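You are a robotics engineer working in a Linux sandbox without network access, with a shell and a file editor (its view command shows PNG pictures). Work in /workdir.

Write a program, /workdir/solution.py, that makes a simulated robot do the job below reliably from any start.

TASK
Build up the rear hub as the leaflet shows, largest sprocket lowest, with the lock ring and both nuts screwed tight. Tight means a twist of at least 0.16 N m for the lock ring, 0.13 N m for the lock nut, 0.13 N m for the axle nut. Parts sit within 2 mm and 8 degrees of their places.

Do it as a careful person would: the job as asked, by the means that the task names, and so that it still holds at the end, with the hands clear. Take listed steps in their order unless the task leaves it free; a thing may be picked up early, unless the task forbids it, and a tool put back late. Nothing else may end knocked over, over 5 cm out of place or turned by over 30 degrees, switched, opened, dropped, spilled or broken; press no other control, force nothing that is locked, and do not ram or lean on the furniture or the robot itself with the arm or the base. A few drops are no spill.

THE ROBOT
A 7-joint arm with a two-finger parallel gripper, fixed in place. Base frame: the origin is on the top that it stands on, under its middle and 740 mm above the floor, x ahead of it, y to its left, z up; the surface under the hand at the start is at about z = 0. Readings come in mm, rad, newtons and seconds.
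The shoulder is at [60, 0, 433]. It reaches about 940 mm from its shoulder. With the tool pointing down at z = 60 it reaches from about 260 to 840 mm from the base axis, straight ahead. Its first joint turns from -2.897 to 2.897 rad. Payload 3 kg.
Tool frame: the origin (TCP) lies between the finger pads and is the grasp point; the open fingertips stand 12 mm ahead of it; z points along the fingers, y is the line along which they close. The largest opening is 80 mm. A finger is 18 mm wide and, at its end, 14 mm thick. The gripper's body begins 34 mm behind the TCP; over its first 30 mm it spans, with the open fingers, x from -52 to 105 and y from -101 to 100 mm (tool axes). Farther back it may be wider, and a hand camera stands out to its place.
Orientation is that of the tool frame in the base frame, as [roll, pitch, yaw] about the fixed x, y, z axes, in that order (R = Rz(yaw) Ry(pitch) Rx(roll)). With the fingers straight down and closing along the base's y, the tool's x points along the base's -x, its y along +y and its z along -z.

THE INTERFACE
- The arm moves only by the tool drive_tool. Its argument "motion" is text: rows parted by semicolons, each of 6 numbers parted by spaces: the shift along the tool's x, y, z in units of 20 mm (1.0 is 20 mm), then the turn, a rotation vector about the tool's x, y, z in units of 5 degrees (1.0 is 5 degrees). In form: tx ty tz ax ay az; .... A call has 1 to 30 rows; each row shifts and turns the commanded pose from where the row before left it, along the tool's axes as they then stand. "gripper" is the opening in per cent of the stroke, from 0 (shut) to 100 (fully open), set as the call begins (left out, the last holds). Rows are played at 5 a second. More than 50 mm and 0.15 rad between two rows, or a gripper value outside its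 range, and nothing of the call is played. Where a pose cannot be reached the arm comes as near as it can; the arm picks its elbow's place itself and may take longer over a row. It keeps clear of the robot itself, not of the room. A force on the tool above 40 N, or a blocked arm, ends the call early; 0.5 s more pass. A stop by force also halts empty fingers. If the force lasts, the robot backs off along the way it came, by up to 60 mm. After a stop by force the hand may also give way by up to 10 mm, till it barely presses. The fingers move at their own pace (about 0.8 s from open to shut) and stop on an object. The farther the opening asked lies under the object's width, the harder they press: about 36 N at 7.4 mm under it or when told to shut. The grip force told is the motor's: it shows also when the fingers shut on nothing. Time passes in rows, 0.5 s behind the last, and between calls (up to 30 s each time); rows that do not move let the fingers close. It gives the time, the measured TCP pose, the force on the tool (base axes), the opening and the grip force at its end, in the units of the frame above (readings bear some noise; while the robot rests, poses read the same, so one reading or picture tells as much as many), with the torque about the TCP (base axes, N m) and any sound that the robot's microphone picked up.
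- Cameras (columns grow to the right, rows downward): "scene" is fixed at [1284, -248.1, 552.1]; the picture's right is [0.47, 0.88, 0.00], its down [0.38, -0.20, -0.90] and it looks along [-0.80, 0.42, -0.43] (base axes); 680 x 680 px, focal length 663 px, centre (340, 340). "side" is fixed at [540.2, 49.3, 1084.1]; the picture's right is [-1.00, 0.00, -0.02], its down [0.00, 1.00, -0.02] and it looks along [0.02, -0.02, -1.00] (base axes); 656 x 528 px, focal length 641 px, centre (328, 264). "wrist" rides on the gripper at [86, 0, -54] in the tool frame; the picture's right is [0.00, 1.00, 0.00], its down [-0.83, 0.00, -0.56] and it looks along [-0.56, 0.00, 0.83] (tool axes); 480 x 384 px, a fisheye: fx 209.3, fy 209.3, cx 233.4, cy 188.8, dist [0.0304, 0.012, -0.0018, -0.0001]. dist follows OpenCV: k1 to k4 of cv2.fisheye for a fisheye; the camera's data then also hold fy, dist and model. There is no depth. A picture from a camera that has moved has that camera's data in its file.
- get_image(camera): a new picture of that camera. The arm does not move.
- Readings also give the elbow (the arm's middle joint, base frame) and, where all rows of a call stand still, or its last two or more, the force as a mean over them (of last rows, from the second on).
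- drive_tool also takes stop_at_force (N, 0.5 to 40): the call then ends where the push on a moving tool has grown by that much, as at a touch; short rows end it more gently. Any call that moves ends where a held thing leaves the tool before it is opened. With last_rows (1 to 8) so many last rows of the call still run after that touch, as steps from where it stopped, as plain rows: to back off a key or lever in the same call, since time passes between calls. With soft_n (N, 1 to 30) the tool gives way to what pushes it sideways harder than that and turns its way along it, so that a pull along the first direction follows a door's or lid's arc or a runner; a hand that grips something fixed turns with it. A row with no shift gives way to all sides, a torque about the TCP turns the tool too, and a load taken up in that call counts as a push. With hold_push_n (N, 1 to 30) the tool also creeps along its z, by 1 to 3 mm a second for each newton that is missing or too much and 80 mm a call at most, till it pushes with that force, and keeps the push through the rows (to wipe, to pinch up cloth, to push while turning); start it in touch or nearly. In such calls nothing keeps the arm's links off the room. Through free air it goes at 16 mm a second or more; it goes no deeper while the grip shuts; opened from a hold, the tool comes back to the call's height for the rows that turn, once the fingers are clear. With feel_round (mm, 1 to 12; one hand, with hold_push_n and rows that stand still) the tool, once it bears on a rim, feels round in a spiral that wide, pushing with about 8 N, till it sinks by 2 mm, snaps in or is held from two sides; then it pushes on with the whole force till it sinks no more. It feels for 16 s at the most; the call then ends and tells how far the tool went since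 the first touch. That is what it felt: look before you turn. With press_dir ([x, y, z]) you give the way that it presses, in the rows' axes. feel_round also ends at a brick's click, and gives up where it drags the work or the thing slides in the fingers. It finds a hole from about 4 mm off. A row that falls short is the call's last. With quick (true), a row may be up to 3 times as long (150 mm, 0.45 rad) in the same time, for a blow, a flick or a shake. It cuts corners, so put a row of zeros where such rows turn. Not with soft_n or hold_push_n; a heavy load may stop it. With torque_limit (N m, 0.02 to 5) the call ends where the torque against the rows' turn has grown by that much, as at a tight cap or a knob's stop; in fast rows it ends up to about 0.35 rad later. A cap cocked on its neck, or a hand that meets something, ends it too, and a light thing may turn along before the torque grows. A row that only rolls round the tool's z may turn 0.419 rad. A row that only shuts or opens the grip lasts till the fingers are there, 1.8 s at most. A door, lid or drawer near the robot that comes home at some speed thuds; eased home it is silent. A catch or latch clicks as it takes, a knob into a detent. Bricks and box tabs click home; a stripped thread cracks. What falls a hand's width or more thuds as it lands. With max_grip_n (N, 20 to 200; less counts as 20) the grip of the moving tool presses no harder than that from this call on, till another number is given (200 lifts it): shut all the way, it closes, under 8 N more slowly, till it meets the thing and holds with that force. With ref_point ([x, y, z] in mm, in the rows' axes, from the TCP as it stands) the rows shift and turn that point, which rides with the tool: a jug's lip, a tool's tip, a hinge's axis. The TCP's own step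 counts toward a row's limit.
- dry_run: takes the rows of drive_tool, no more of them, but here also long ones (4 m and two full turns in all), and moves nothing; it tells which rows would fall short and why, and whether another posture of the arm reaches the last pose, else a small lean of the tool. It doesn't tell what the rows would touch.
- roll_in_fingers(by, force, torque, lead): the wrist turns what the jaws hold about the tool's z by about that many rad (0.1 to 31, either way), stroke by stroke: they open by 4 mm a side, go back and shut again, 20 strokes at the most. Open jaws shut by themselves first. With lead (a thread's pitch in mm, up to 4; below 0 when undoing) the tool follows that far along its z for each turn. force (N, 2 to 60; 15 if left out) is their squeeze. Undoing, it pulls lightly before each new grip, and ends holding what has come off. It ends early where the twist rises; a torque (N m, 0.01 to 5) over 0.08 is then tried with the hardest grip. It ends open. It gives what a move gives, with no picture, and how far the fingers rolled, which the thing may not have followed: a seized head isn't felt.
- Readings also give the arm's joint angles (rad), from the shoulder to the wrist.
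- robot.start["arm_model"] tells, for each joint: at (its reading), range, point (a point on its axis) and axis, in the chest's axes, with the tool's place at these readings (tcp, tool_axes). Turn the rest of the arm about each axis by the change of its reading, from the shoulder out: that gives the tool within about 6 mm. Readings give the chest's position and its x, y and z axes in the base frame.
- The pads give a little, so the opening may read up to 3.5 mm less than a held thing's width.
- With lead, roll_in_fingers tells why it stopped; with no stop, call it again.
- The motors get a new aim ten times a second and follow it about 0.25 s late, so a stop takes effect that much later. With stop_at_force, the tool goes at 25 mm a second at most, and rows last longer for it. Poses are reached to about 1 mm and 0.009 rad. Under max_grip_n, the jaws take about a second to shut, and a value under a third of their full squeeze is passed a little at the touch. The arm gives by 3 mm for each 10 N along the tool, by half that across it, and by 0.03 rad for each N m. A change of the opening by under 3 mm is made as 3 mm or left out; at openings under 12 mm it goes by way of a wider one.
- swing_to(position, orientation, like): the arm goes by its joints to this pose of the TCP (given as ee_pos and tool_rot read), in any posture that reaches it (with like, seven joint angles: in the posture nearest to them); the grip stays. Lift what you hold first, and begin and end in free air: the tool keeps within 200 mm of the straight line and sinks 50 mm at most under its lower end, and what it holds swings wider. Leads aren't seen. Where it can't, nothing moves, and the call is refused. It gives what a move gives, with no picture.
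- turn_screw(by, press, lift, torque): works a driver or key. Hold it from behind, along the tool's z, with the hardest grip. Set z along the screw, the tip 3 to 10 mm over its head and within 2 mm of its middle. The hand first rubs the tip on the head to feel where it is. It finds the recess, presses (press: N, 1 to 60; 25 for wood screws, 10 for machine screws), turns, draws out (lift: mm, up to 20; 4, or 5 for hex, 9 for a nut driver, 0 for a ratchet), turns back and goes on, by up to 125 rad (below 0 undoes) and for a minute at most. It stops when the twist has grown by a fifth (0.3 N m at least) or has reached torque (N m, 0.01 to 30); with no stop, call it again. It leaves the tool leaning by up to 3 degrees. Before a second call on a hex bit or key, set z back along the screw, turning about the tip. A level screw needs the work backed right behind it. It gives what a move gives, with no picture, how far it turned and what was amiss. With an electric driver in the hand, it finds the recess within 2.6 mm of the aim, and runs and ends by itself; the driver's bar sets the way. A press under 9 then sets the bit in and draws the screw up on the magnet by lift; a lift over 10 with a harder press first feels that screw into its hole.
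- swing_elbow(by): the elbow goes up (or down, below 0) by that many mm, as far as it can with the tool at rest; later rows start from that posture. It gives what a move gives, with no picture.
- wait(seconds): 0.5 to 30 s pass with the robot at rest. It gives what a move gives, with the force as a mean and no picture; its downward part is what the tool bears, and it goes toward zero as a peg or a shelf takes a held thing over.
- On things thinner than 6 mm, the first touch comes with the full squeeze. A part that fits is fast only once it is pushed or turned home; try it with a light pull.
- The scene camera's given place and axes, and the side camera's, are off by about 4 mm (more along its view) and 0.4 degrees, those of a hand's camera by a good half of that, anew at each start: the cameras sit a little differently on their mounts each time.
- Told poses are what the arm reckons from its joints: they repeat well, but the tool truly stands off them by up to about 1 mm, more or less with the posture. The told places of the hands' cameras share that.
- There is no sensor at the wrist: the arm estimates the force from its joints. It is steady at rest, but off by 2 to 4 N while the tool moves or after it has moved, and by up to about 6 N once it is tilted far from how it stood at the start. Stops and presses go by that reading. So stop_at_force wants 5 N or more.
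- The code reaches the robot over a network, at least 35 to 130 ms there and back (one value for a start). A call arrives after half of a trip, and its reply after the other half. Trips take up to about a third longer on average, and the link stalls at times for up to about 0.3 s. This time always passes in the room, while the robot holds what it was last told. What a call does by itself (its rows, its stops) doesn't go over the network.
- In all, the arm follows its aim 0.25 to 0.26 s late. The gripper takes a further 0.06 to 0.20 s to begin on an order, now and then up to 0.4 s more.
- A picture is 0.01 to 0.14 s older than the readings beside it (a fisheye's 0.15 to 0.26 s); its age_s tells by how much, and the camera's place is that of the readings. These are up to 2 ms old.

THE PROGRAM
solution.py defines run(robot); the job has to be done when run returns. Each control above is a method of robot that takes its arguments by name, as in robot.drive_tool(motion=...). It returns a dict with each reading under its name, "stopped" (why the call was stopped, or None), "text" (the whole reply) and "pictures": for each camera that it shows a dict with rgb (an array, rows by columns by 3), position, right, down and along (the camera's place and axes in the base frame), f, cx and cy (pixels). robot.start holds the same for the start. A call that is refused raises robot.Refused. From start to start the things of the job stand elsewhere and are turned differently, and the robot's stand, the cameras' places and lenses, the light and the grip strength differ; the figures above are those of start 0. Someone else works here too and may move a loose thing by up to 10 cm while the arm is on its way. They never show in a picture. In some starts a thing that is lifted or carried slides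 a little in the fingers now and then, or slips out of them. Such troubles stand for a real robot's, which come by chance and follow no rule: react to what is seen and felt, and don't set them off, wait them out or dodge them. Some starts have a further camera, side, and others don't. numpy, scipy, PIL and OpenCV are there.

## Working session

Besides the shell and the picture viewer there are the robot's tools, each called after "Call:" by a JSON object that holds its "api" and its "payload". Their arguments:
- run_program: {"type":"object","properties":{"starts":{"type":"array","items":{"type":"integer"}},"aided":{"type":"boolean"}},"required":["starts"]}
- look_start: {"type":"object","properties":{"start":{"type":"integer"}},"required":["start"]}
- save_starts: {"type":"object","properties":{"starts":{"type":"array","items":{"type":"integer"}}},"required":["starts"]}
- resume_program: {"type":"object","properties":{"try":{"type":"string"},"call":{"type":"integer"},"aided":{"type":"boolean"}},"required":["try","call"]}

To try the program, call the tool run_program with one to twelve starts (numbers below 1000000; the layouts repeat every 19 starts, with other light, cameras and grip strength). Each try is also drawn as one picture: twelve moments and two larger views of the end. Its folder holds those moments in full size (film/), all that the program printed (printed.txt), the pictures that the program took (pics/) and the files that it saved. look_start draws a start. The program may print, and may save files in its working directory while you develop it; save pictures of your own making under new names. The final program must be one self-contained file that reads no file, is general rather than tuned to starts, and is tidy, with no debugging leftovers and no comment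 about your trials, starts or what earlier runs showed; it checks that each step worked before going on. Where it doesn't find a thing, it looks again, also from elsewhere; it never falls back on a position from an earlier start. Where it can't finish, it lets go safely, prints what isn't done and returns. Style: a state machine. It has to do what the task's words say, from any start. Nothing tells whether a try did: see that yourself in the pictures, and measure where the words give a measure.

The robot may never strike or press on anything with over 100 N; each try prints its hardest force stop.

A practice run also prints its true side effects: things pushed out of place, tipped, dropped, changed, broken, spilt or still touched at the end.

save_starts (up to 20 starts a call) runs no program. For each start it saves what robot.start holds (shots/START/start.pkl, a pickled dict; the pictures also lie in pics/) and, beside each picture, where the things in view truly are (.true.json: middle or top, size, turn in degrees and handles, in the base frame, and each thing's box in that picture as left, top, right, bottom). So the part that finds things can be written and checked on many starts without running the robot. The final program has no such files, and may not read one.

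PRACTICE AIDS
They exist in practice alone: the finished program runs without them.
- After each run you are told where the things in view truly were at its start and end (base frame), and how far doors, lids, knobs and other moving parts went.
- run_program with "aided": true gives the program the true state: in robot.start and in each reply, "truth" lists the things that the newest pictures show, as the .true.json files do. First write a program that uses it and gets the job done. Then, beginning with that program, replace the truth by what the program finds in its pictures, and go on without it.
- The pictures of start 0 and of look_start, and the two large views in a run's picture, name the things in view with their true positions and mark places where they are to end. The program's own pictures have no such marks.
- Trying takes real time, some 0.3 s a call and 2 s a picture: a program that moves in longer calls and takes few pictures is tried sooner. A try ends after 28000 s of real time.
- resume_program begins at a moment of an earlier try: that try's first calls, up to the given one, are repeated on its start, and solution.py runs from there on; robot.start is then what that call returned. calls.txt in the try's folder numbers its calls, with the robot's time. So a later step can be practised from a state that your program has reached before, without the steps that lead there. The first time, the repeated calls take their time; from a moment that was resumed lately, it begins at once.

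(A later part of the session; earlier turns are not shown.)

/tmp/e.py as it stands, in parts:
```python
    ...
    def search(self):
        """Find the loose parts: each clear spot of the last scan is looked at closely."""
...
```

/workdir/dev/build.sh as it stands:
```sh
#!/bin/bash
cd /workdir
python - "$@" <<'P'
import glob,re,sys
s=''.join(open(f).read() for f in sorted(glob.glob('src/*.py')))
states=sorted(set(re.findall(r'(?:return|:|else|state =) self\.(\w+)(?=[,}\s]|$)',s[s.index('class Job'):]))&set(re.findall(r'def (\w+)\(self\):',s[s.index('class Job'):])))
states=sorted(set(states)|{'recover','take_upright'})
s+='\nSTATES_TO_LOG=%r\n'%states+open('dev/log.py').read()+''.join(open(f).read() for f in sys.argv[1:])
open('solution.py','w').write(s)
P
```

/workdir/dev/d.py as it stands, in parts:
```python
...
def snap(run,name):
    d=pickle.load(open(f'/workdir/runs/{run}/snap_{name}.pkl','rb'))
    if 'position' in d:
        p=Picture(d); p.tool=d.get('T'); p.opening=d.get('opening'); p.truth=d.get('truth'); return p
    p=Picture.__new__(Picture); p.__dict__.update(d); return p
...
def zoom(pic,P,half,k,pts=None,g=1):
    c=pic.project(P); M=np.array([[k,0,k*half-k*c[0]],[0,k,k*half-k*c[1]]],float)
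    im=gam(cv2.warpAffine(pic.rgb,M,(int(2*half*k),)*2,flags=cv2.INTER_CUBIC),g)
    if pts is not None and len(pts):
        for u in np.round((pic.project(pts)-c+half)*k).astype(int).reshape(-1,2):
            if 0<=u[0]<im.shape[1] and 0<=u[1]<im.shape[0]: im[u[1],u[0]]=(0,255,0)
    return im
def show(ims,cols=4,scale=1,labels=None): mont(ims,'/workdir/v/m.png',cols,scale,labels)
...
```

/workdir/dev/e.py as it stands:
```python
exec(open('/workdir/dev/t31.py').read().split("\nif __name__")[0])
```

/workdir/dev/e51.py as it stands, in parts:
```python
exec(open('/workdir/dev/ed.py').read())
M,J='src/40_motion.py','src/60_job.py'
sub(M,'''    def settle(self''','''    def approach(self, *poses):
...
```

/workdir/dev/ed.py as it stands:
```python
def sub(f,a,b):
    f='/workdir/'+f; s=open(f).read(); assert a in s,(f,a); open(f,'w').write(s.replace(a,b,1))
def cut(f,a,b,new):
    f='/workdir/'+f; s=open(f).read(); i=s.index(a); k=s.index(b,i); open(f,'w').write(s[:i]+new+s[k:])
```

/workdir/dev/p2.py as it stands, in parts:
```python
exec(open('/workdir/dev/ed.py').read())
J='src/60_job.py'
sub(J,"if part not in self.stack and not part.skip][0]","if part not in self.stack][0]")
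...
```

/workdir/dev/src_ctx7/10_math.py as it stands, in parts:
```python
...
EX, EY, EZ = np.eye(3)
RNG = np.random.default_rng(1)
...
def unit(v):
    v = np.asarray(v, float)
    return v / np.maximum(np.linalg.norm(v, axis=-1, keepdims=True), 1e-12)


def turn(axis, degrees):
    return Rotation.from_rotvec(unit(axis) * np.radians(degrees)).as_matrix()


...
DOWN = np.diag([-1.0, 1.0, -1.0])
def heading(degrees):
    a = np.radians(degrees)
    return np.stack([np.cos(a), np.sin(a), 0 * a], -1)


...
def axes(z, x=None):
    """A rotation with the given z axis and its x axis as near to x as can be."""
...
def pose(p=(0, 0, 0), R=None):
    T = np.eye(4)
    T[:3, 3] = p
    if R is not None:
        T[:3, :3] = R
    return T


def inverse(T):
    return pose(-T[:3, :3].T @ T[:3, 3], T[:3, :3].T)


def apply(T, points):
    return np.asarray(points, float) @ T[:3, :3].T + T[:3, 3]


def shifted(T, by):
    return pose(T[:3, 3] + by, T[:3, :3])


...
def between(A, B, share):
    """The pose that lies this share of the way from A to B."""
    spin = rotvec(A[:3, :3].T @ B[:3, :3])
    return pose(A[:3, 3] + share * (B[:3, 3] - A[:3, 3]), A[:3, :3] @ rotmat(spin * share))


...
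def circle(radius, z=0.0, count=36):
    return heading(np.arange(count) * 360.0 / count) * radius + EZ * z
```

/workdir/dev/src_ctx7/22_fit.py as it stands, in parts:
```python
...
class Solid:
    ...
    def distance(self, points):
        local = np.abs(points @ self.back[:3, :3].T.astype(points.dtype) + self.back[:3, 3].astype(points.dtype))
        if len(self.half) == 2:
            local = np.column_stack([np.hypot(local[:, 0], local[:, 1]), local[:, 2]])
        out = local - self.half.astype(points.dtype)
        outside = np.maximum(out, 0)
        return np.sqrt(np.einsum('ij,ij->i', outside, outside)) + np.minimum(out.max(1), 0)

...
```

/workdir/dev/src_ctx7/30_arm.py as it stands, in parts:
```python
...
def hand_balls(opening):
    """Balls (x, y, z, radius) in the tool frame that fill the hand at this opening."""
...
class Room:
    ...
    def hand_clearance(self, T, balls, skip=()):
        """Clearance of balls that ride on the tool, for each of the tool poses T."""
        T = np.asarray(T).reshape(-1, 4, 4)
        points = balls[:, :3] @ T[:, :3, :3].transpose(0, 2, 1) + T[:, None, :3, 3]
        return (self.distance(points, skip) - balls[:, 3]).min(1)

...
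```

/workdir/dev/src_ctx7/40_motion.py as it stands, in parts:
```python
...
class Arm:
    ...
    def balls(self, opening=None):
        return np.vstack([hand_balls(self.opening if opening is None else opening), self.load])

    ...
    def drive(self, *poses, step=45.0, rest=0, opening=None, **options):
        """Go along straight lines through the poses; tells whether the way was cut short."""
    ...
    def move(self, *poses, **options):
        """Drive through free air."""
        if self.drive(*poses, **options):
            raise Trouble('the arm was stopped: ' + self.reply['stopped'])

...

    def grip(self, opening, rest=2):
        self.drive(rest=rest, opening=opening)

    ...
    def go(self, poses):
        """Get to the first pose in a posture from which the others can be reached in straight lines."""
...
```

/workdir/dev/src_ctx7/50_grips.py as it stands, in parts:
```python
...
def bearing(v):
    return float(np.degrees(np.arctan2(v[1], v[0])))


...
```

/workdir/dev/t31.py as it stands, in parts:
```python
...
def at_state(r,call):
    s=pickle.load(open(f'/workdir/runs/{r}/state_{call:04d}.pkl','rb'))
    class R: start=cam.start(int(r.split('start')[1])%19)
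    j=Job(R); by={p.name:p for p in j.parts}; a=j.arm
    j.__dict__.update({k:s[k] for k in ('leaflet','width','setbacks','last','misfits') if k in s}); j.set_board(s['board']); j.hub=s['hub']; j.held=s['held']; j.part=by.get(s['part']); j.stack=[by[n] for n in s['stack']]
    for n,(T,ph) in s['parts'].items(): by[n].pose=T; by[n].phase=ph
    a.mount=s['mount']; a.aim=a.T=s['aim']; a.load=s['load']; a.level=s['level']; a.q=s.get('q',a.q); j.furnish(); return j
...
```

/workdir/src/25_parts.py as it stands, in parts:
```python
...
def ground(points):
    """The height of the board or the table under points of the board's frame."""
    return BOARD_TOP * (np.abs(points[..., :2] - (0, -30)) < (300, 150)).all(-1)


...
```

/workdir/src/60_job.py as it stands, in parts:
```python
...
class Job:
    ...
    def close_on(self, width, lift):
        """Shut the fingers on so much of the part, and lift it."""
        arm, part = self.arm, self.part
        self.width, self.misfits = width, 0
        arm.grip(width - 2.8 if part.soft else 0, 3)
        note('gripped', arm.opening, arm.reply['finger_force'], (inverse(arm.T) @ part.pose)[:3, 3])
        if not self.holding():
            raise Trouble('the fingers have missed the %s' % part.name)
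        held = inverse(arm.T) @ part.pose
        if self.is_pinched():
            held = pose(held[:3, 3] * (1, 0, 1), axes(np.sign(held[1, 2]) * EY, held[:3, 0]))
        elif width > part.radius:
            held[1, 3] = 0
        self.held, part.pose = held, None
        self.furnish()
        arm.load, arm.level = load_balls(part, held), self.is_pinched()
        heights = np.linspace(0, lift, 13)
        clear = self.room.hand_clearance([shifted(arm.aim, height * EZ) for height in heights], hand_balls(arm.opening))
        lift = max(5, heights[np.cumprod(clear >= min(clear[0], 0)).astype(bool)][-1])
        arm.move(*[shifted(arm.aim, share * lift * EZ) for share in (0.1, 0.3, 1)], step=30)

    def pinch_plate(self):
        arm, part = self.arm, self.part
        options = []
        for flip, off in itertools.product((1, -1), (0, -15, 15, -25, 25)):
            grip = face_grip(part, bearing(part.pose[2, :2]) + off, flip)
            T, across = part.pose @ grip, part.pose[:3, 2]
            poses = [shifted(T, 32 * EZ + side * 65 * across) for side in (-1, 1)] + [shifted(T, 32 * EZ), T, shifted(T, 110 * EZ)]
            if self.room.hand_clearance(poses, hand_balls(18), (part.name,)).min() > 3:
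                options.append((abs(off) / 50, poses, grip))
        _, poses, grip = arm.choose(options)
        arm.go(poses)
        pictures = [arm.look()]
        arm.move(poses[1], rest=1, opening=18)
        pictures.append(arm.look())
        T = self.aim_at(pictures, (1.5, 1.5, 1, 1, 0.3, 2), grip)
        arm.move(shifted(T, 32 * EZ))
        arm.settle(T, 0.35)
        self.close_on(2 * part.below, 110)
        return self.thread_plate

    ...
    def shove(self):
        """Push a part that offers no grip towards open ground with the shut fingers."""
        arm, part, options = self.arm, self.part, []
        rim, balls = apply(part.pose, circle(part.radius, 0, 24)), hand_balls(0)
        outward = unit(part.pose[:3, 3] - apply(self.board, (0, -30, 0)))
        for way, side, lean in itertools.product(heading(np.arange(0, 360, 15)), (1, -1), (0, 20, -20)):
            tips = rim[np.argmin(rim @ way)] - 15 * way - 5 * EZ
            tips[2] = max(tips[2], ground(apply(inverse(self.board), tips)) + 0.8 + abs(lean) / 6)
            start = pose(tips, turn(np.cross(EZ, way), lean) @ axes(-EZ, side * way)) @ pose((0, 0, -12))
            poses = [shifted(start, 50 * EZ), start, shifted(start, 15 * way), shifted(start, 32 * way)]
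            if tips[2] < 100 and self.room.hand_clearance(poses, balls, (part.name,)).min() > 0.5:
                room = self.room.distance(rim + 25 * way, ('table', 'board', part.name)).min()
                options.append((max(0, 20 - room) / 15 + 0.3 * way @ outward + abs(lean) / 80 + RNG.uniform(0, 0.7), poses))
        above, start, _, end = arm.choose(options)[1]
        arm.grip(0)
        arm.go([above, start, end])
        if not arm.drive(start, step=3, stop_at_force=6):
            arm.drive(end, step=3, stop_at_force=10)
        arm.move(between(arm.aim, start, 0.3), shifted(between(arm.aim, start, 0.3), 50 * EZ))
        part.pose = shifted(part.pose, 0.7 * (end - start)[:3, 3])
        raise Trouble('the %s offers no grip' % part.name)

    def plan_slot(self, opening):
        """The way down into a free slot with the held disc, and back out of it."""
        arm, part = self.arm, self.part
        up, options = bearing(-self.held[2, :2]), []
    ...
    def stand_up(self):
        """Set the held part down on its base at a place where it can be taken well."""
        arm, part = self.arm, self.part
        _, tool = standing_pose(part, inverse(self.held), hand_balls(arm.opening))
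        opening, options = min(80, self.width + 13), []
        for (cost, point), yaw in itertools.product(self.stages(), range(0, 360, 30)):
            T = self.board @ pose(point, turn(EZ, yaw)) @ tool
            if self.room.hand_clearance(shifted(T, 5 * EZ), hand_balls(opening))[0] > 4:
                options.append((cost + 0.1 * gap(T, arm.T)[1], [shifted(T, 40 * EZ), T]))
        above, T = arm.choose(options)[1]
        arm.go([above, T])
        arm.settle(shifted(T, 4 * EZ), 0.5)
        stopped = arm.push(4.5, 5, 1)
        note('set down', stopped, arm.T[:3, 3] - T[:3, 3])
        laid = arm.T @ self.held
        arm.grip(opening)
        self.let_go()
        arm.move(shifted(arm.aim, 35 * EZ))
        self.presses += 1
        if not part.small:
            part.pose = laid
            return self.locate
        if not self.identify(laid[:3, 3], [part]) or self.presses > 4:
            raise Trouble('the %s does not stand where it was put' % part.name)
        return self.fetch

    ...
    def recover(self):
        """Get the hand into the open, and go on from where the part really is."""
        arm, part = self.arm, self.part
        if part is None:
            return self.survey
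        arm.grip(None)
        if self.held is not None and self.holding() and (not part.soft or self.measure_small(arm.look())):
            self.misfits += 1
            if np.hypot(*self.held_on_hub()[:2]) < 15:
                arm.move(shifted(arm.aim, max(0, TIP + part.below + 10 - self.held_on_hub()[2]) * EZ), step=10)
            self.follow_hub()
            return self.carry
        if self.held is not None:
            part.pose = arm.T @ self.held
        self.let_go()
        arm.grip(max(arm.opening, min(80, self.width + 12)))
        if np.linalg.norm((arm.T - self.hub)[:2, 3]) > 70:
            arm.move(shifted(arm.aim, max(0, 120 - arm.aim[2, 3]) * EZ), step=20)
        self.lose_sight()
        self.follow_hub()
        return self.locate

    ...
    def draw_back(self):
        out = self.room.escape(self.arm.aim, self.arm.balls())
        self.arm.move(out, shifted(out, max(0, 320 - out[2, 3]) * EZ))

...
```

Call:
{"api": "resume_program", "payload": {"try": "023_start88", "call": 315, "aided": true}}

```text
start 88: the program ran to its end; ended at 891 s after 215 calls; force stops 0; side effects: none; picture: runs/026_start88/film.png
truly, at the start (base frame, mm): spoke guard middle [705.0, -120.0, 71.0], turned -180.0 degrees; twenty-eight tooth sprocket middle [735.0, -70.0, 67.0], turned -180.0 degrees; sprocket spacer middle [420.0, -103.0, 27.0], turned -180.0 degrees; twenty-four tooth sprocket middle [670.0, -23.0, 59.0], turned -180.0 degrees; sprocket spacer middle [345.0, -103.0, 27.0], turned -180.0 degrees; twenty-one tooth sprocket middle [755.0, 17.0, 53.0], turned -180.0 degrees; sprocket spacer middle [270.0, -103.0, 27.0], turned -180.0 degrees; eighteen tooth sprocket middle [660.0, 53.0, 47.0], turned -180.0 degrees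; sprocket spacer middle [420.0, -28.0, 27.0], turned -180.0 degrees; sixteen tooth sprocket middle [755.0, 85.0, 43.0], turned 180.0 degrees; sprocket spacer middle [345.0, -28.0, 27.0], turned -180.0 degrees; fourteen tooth sprocket middle [660.0, 120.0, 39.0], turned -180.0 degrees; sprocket spacer middle [270.0, -28.0, 27.0], turned -180.0 degrees; twelve tooth sprocket middle [745.0, 135.0, 35.0], turned -180.0 degrees; dust seal middle [441.0, 70.0, 13.0], turned 169.0 degrees; axle sleeve middle [191.0, 113.0, 6.0], turned 63.0 degrees
truly, at the end (base frame, mm): spoke guard middle [511.0, -25.0, 130.0], turned -4.0 degrees; twenty-eight tooth sprocket middle [511.0, -25.0, 131.0], turned -23.0 degrees; sprocket spacer middle [511.0, -25.0, 134.0], turned 177.0 degrees; twenty-four tooth sprocket middle [511.0, -25.0, 136.0], turned -23.0 degrees; sprocket spacer middle [511.0, -24.0, 139.0], turned 176.0 degrees; twenty-one tooth sprocket middle [511.0, -25.0, 141.0], turned -24.0 degrees; sprocket spacer middle [512.0, -25.0, 144.0], turned 176.0 degrees; eighteen tooth sprocket middle [512.0, -25.0, 146.0], turned 177.0 degrees; sprocket spacer middle [447.0, -34.0, 11.0], turned -173.0 degrees; sixteen tooth sprocket middle [755.0, 85.0, 43.0], turned 180.0 degrees; sprocket spacer middle [345.0, -28.0, 27.0], turned 180.0 degrees; fourteen tooth sprocket middle [659.0, 120.0, 39.0], turned 180.0 degrees; sprocket spacer middle [270.0, -28.0, 27.0], turned 180.0 degrees; twelve tooth sprocket middle [745.0, 135.0, 35.0], turned 180.0 degrees; dust seal middle [440.0, 70.0, 13.0], turned 169.0 degrees; axle sleeve middle [191.0, 113.0, 6.0], turned 63.0 degrees
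resumed 023_start88 315
Not fitted: spacer 4, 16 tooth sprocket, spacer 5, 14 tooth sprocket, spacer 6, 12 tooth sprocket, lock ring, dust seal, axle sleeve, lock nut, washer, axle nut (the spacer 4 is nowhere to be seen).
fitted 0
```

Call:
{"api": "resume_program", "payload": {"try": "023_start90", "call": 380, "aided": true}}

```text
start 90: the program ran to its end; ended at 829 s after 102 calls; force stops 0; side effects: none; picture: runs/027_start90/film.png
truly, at the start (base frame, mm): spoke guard middle [345.0, 170.0, 71.0], turned 0.0 degrees; twenty-eight tooth sprocket middle [315.0, 120.0, 67.0], turned 0.0 degrees; sprocket spacer middle [630.0, 153.0, 27.0], turned 0.0 degrees; twenty-four tooth sprocket middle [380.0, 73.0, 59.0], turned 0.0 degrees; sprocket spacer middle [705.0, 153.0, 27.0], turned 0.0 degrees; twenty-one tooth sprocket middle [295.0, 33.0, 53.0], turned 0.0 degrees; sprocket spacer middle [780.0, 153.0, 27.0], turned 0.0 degrees; eighteen tooth sprocket middle [390.0, -3.0, 47.0], turned 0.0 degrees; sprocket spacer middle [630.0, 78.0, 27.0], turned 0.0 degrees; sixteen tooth sprocket middle [295.0, -35.0, 43.0], turned 0.0 degrees; sprocket spacer middle [705.0, 78.0, 27.0], turned 0.0 degrees; fourteen tooth sprocket middle [390.0, -70.0, 39.0], turned 0.0 degrees; sprocket spacer middle [780.0, 78.0, 27.0], turned 0.0 degrees; twelve tooth sprocket middle [305.0, -85.0, 35.0], turned 0.0 degrees; dust seal middle [705.0, 0.0, 13.0], turned 0.0 degrees; axle sleeve middle [733.0, 40.0, 15.0], turned -22.0 degrees
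truly, at the end (base frame, mm): spoke guard middle [520.0, 75.0, 128.0], turned 40.0 degrees; twenty-eight tooth sprocket middle [520.0, 75.0, 130.0], turned 161.0 degrees; sprocket spacer middle [520.0, 75.0, 132.0], turned 0.0 degrees; twenty-four tooth sprocket middle [520.0, 75.0, 135.0], turned 81.0 degrees; sprocket spacer middle [520.0, 75.0, 137.0], turned 162.0 degrees; twenty-one tooth sprocket middle [295.0, 33.0, 53.0], turned 0.0 degrees; sprocket spacer middle [780.0, 153.0, 27.0], turned 0.0 degrees; eighteen tooth sprocket middle [390.0, -3.0, 47.0], turned 0.0 degrees; sprocket spacer middle [630.0, 78.0, 27.0], turned 0.0 degrees; sixteen tooth sprocket middle [295.0, -35.0, 43.0], turned 0.0 degrees; sprocket spacer middle [705.0, 78.0, 27.0], turned 0.0 degrees; fourteen tooth sprocket middle [390.0, -70.0, 39.0], turned 0.0 degrees; sprocket spacer middle [780.0, 78.0, 27.0], turned 0.0 degrees; twelve tooth sprocket middle [305.0, -85.0, 35.0], turned 0.0 degrees; dust seal middle [705.0, 0.0, 13.0], turned 0.0 degrees; axle sleeve middle [733.0, 40.0, 15.0], turned -22.0 degrees
resumed 023_start90 380
Not fitted: 21 tooth sprocket, spacer 3, 18 tooth sprocket, spacer 4, 16 tooth sprocket, spacer 5, 14 tooth sprocket, spacer 6, 12 tooth sprocket, lock ring, dust seal, axle sleeve, lock nut, washer, axle nut (None).
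fitted 1
```

Call:
{"api": "resume_program", "payload": {"try": "023_start89", "call": 478, "aided": true}}

```text
start 89: the program ran to its end; ended at 970 s after 77 calls; force stops 0; side effects: none; picture: runs/028_start89/film.png
truly, at the start (base frame, mm): spoke guard middle [343.0, -654.0, 71.0], turned 135.0 degrees; twenty-eight tooth sprocket middle [400.0, -640.0, 67.0], turned 135.0 degrees; sprocket spacer middle [154.0, -440.0, 27.0], turned 135.0 degrees; twenty-four tooth sprocket middle [387.0, -561.0, 59.0], turned 135.0 degrees; sprocket spacer middle [101.0, -387.0, 27.0], turned 135.0 degrees; twenty-one tooth sprocket middle [475.0, -592.0, 53.0], turned 135.0 degrees; sprocket spacer middle [48.0, -334.0, 27.0], turned 135.0 degrees; eighteen tooth sprocket middle [434.0, -500.0, 47.0], turned 135.0 degrees; sprocket spacer middle [207.0, -387.0, 27.0], turned 135.0 degrees; sixteen tooth sprocket middle [523.0, -544.0, 43.0], turned 135.0 degrees; sprocket spacer middle [154.0, -334.0, 27.0], turned 135.0 degrees; fourteen tooth sprocket middle [481.0, -452.0, 39.0], turned 135.0 degrees; sprocket spacer middle [101.0, -281.0, 27.0], turned 135.0 degrees; twelve tooth sprocket middle [552.0, -502.0, 35.0], turned 135.0 degrees; dust seal middle [393.0, -321.0, 13.0], turned 82.0 degrees; axle sleeve middle [374.0, -275.0, 8.0], turned 133.0 degrees
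truly, at the end (base frame, mm): spoke guard middle [287.0, -463.0, 128.0], turned -64.0 degrees; twenty-eight tooth sprocket middle [287.0, -463.0, 130.0], turned -64.0 degrees; sprocket spacer middle [287.0, -463.0, 132.0], turned 135.0 degrees; twenty-four tooth sprocket middle [287.0, -463.0, 135.0], turned -66.0 degrees; sprocket spacer middle [287.0, -463.0, 137.0], turned 134.0 degrees; twenty-one tooth sprocket middle [287.0, -463.0, 140.0], turned -65.0 degrees; sprocket spacer middle [286.0, -463.0, 142.0], turned 134.0 degrees; eighteen tooth sprocket middle [287.0, -463.0, 145.0], turned 135.0 degrees; sprocket spacer middle [287.0, -463.0, 147.0], turned 133.0 degrees; sixteen tooth sprocket middle [287.0, -463.0, 149.0], turned 136.0 degrees; sprocket spacer middle [287.0, -463.0, 152.0], turned 138.0 degrees; fourteen tooth sprocket middle [287.0, -463.0, 155.0], turned 54.0 degrees; sprocket spacer middle [101.0, -281.0, 27.0], turned 135.0 degrees; twelve tooth sprocket middle [552.0, -502.0, 35.0], turned 135.0 degrees; dust seal middle [393.0, -321.0, 13.0], turned 82.0 degrees; axle sleeve middle [374.0, -275.0, 8.0], turned 133.0 degrees
resumed 023_start89 478
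Not fitted: spacer 6, 12 tooth sprocket, lock ring, dust seal, axle sleeve, lock nut, washer, axle nut (None).
fitted 1
```

```bash
cd /workdir; python dev/flow.py 026 027 028 | cut -c1-600; grep -h -E "overview|MOVED" runs/02[678]*/log.txt
```

```text
# 026_start88
  spacer 4: TF [c20 offers no grip] s scan s scan s scan s scan [c109 is nowhere to be seen] s scan [c122 is nowhere to be seen] s scan [c134 is nowhere to be seen] s scan [c146 is nowhere to be seen] s scan [c159 is nowhere to be seen] s scan [c172 is nowhere to be seen] s scan [c185 is nowhere to be seen] s scan [c197 is nowhere to be seen] s scan [c209 is nowhere to be seen]
# 027_start90
# 028_start89
 487.0 c6 overview 0.49 [ 0.33  0.79 -0.  ] 
 528.9 c27 overview 0.37 [-18.24   1.7    0.  ] 
 528.9 c27 MOVED 0.37 [-18.24   1.7    0.  ] [0. 0. 0.] 
 662.4 c116 overview 0.38 [-4.15 -1.08  0.  ] 
 682.5 c128 overview 0.34 [-4.13  4.64 -0.  ] 
 682.5 c128 MOVED 0.42 [-4.13  4.64 -0.  ] [0. 0. 0.] 
 712.7 c140 overview 0.30 [-0.06 -0.33 -0.  ] 
 743.0 c153 overview 0.32 [ 0.26 -0.67 -0.  ] 
 773.4 c166 overview 0.28 [ 0.62 -0.63 -0.  ] 
 804.4 c179 overview 0.30 [ 0.33 -0.55 -0.  ] 
 833.7 c191 overview 0.30 [ 0.03  0.21 -0.  ] 
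 862.9 c203 overview 0.29 [ 0.38 -0.16 -0.  ] 
 665.5 c5 overview 0.55 [-0.14  0.48 -0.  ] 
 761.1 c5 overview 0.40 [-0.18  0.39  0.  ] 
```

```bash
cd /workdir && sed -n 1,32p runs/026_start88/log.txt | cut -c1-220; cat > dev/t62.py <<'E'
exec(open("/workdir/dev/e.py").read())
r='026_start88'
import glob
c=int(re.search(r' c(\d+) == shove',open(f'/workdir/runs/{r}/log.txt').read()).group(1))
j=at_state(r,c); print(j.part.pose, j.hub[:3,3])
ims=[]
for n in (2,3,4,5,6,7):
    p=snap(r,n); ims.append(zoom(p,j.part.pose[:3,3],90,2.2,None,.7))
show(ims,3)
E
python dev/t62.py
```

```text
 479.9 c0 resumed 023_start88 315 
 479.9 c0 == recover spacer 4 real 0 cpu 1 
 487.0 c6   pic 1 wrist TRUE-guess [ 0.61  0.95 -5.61] z 142 yaw -180 (guess -179.6) tilt 0 db [0. 0. 0.] 
 487.0 c6 overview 0.49 [ 0.33  0.79 -0.  ] 
 487.0 c6 == locate spacer 4 real 5 cpu 2 
 489.6 c8   pic 2 wrist TRUE-guess [ 0.61  0.95 -5.61] z 142 yaw -180 (guess -179.6) tilt 0 db [-0.08  0.24 -0.14] 
 491.3 c10   pic 3 wrist TRUE-guess [ 0.61  0.95 -5.61] z 142 yaw -180 (guess -179.6) tilt 0 db [-0.2   0.2   0.09] 
 491.3 c10 fit spacer 4 0.66 x[ 5.26 -1.63  5.23 -2.92  5.54  0.  ] err[0.17 0.17 0.17 0.39 0.45 0.01] score 0.66 sup 241 of 25 [0.66 0.39 0.34 0.25]  #1
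 491.3 c10 == fetch spacer 4 real 13 cpu 7 
 491.3 c10 == take_fallen spacer 4 real 13 cpu 7 
 491.3 c10 == shove spacer 4 real 17 cpu 11 
 519.4 c20 TROUBLE the spacer 4 offers no grip 
 519.4 c20 == recover spacer 4 real 35 cpu 13 
 528.9 c27   pic 4 wrist TRUE-guess [-17.39   0.95  -3.61] z 144 yaw 176 (guess -179.6) tilt 2 db [ 0.01 -0.44  0.12] 
 528.9 c27 overview 0.37 [-18.24   1.7    0.  ] 
 528.9 c27 MOVED 0.37 [-18.24   1.7    0.  ] [0. 0. 0.] 
 528.9 c27 == locate spacer 4 real 50 cpu 14 
 531.2 c29   pic 5 wrist TRUE-guess [ 0.85 -0.76 -3.25] z 144 yaw 176 (guess 177.1) tilt 2 db [-0.26 -0.29  0.06] 
 531.2 c29 hub x[-0.83  0.13  0.03  0.03] err[0.26 0.11 0.36 0.41] score 0.35 sup 87  #2
 531.2 c29 hub x[ -1.02   0.1   -0.12 -12.46] err[0.23 0.11 0.35 0.69] score 0.41 sup 95  #3
 531.2 c29 seat x[ 0.29  0.2  -1.45 -0.13  0.28 -0.  ] err[0.31 0.22 0.84 0.98 0.97 1.5 ] score 0.29 sup 24 [0.29 0.24 0.24 0.22 0.2  0.16]  #4
 531.2 c29 fit spacer 4 0.27 x[-0.46  2.56 -0.37 -5.21  2.73  0.  ] err[0.35 0.45 2.01 2.83 3.94 3.  ] score 0.30 sup 36 of 17 [0.25 0.25 0.25 0.23]  #5
 538.5 c33   pic 6 wrist TRUE-guess [ 0.02 -0.59 -3.28] z 144 yaw 176 (guess 177.2) tilt 2 db [ 0.03 -0.01 -0.25] 
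 549.0 c40   pic 7 wrist TRUE-guess [ 0.02 -0.59 -3.28] z 144 yaw 176 (guess 177.2) tilt 2 db [-0.06 -0.06  0.48] 
 549.0 c40 fit spacer 4 0.23 x[  3.16  -0.38  -1.31 -10.48  -0.35   0.  ] err[0.31 0.27 0.64 1.89 2.03 0.01] score 0.18 sup 48 of 25 [0.19 0.18 0.18 0.17]  #6
 549.0 c40 == search spacer 4 real 70 cpu 24 
 549.0 c40 == scan spacer 4 real 70 cpu 24 
 560.9 c45   pic 8 wrist TRUE-guess [ 0.02 -0.59 -3.28] z 144 yaw 176 (guess 177.2) tilt 2 db [-0.44  0.06  0.16] 
 562.8 c47   pic 9 wrist TRUE-guess [ 0.02 -0.59 -3.28] z 144 yaw 176 (guess 177.2) tilt 2 db [-0.28 -0.61 -0.14] 
 564.7 c49   pic 10 wrist TRUE-guess [ 0.02 -0.59 -3.28] z 144 yaw 176 (guess 177.2) tilt 2 db [-0.01  0.12  0.32] 
 566.6 c51   pic 11 wrist TRUE-guess [ 0.02 -0.59 -3.28] z 144 yaw 176 (guess 177.2) tilt 2 db [0.19 0.02 0.12] 
 568.5 c53   pic 12 wrist TRUE-guess [ 0.02 -0.59 -3.28] z 144 yaw 176 (guess 177.2) tilt 2 db [0.   0.17 0.16] 
[[  0.83   0.04   0.56 435.25]
 [  0.09   0.97  -0.22 -35.96]
 [ -0.55   0.23   0.8   22.41]
 [  0.     0.     0.     1.  ]] [529.39 -25.95   0.36]
```

View /workdir/v/m.png

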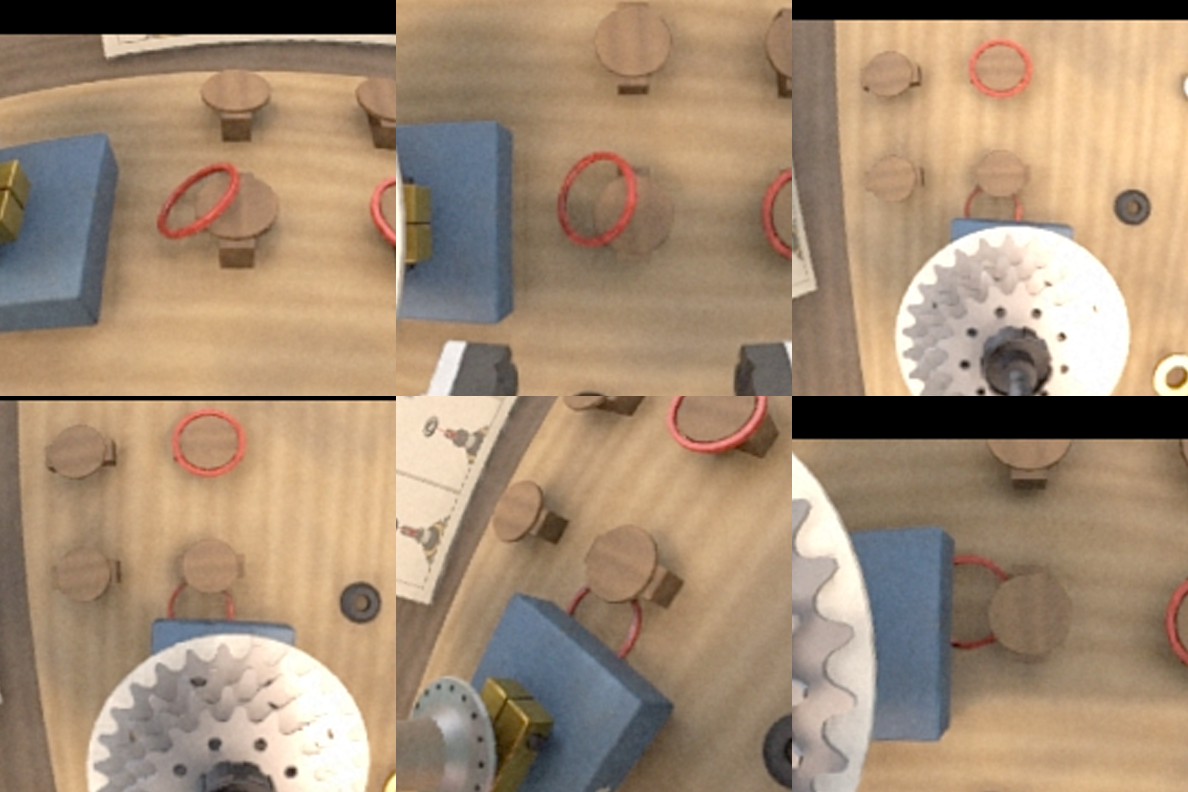

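```bash
cd /workdir && cat > dev/p3.py <<'E'
exec(open('/workdir/dev/ed.py').read())
J='src/60_job.py'
sub('src/40_motion.py',"    def grip(self, opening, rest=2):",'''    def rise(self, by, least=0):
        """Go straight up, gently at first, as far as there is room for the hand: the spoke guard overhangs the bench."""
        heights = np.linspace(0, max(by, 0), 25)
        clear = self.room.hand_clearance([shifted(self.aim, height * EZ) for height in heights], hand_balls(self.opening))
        by = max(least, heights[np.cumprod(clear > min(clear[0] - 0.3, 2)).astype(bool)][-1])
        self.move(*[shifted(self.aim, share * by * EZ) for share in (0.1, 0.3, 1)], step=30)

    def grip(self, opening, rest=2):''')
cut(J,"        heights = np.linspace(0, lift, 13)","    def pinch_plate(self):","        arm.rise(lift, 5)\n\n")
sub(J,"arm.move(shifted(arm.aim, max(0, 120 - arm.aim[2, 3]) * EZ), step=20)","arm.rise(120 - arm.aim[2, 3])")
sub(J,"        arm.move(shifted(arm.aim, 35 * EZ))\n        self.presses += 1","        arm.rise(35)\n        self.presses += 1")
sub(J,"""        self.arm.move(out, shifted(out, max(0, 320 - out[2, 3]) * EZ))""","""        self.arm.move(out)
        self.arm.rise(320 - out[2, 3])""")
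cut(J,"        outward = unit(part.pose[:3, 3] - apply(self.board, (0, -30, 0)))","        part.pose = shifted(part.pose, 0.7",'''        outward = unit(part.pose[:3, 3] - apply(self.board, (0, -30, 0)))
        for way, side, lean, aside in itertools.product(heading(np.arange(0, 360, 15)), (1, -1), (0, 20, -20), (0, 20, -20)):
            tips = rim[np.argmin(rim @ way)] - 15 * way - 5 * EZ
            tips[2] = max(tips[2], ground(apply(inverse(self.board), tips)) + 0.8 + (abs(lean) + abs(aside)) / 5)
            start = pose(tips, turn(way, aside) @ turn(np.cross(EZ, way), lean) @ axes(-EZ, side * way)) @ pose((0, 0, -12))
            above, end = start @ pose((0, 0, -45)), shifted(start, 38 * way)
            path = [between(start, T, share) for T in (above, end) for share in (0, 0.25, 0.5, 0.75, 1)]
            if (tips[2] < 100 and self.room.hand_clearance(path, balls, (part.name,)).min() > 0.5
                    and self.room.hand_clearance(path, balls[balls[:, 2] < -30]).min() > 5):
                there = np.vstack([rim + 30 * way, rim.mean(0) + 30 * way + (circle(30, 0, 8) + (0, 0, 105))])
                room = self.room.distance(there, ('table', 'board', part.name))
                options.append((np.clip(15 - room, 0, 30).mean() / 4 + 0.3 * way @ outward + (abs(lean) + abs(aside)) / 100
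                                + RNG.uniform(0, 0.5), [above, start, end]))
        above, start, end = poses = arm.choose(options)[1]
        arm.grip(0)
        arm.go(poses)
        if not arm.drive(start, step=3, stop_at_force=6):
            arm.drive(end, step=3, stop_at_force=8)
            arm.move(start, step=15)
        arm.move(above)
''')
sub(J,"part.pose = shifted(part.pose, 0.7 * (end - start)[:3, 3])","part.pose = shifted(part.pose, 0.75 * (end - start)[:3, 3])")
E
python dev/p3.py; cat > dev/t63.py <<'E'
exec(open("/workdir/dev/e.py").read())
import time
j=at_state('026_start88',10); t=time.time()
ch=j.arm.choose
def choose(o,*a):
    print(len(o),time.time()-t); r=ch(o,*a); print(r[0],r[1][1],r[1][2][:3,3]); raise SystemExit
j.arm.choose=choose; j.shove()
E
python dev/t63.py; grep -n "step') *!= *30\|step')!=30" dev/x8.py | cut -c1-80
```

```text
0 6.639931678771973
12:        if k.get('step')!=30 or j.held is None or part.name in done or not loTraceback (most recent call last):
  File "/workdir/dev/t63.py", line 7, in <module>
    j.arm.choose=choose; j.shove()
                         ~~~~~~~^^
  File "/workdir/src/60_job.py", line 645, in shove
    above, start, end = poses = arm.choose(options)[1]
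                                ~~~~~~~~~~^^^^^^^^^
  File "/workdir/dev/t63.py", line 6, in choose
    print(len(o),time.time()-t); r=ch(o,*a); print(r[0],r[1][1],r[1][2][:3,3]); raise SystemExit
                                   ~~^^^^^^
  File "/workdir/src/40_motion.py", line 189, in choose
    raise Trouble('out of reach')
Trouble: out of reach
```

```bash
cd /workdir && cat > dev/p4.py <<'E'
exec(open('/workdir/dev/ed.py').read())
J='src/60_job.py'
cut(J,"        rim, balls = apply(part.pose, circle(part.radius, 0, 24)), hand_balls(0)","        above, start, end = poses = arm.choose",'''        centre, rim, balls = part.pose[:3, 3], apply(part.pose, circle(part.radius, 0, 24)), hand_balls(0)
        outward, body = unit(centre - apply(self.board, (0, -30, 0))), balls[balls[:, 2] < -30]
        for point in RNG.choice(rim, 2000) if centre[2] < 100 else ():
            way, lean = heading(bearing(centre - point) + RNG.uniform(-65, 65)), RNG.uniform(0, 35)
            R = turn(heading(RNG.uniform(0, 360)), lean) @ turn(EZ, RNG.uniform(0, 360)) @ DOWN
            start = pose(point - 20 * way - 12 * R[:, 2], R)
            low = max(point[2] - 3, ground(apply(inverse(self.board), point)) + 0.8)
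            start[2, 3] += low - (apply(start, balls[:, :3])[:, 2] - balls[:, 3]).min()
            above, end = start @ pose((0, 0, -45)), shifted(start, 40 * way)
            down, along = ([between(start, T, share) for share in (0, 0.25, 0.5, 0.75, 1)] for T in (above, end))
            if (self.room.hand_clearance(along[::-2], balls, (part.name,)).min() > 0.5 and self.room.hand_clearance(down, balls).min() > 0.5
                    and self.room.hand_clearance(along, balls, (part.name,)).min() > 0.5 and self.room.hand_clearance(down + along, body).min() > 5):
                there = np.vstack([rim[::3], centre + circle(30, 105, 8)]) + 30 * way
                crowded = np.clip(15 - self.room.distance(there, ('table', 'board', part.name)), 0, 30).mean()
                options.append((crowded / 4 + 0.3 * way @ outward + lean / 100 + RNG.uniform(0, 0.3), [above, start, end]))
''')
E
python dev/p4.py; python dev/t63.py
```

```text
21 16.142767190933228
0.768151384054995 [[ -0.78  -0.61   0.13 410.15]
 [ -0.6    0.79   0.11 -15.31]
 [ -0.17   0.    -0.99  44.62]
 [  0.     0.     0.     1.  ]] [424.79 -52.54  44.62]
```

```bash
cd /workdir && dev/build.sh && python -c "import solution"
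```

```text
(no output)
```

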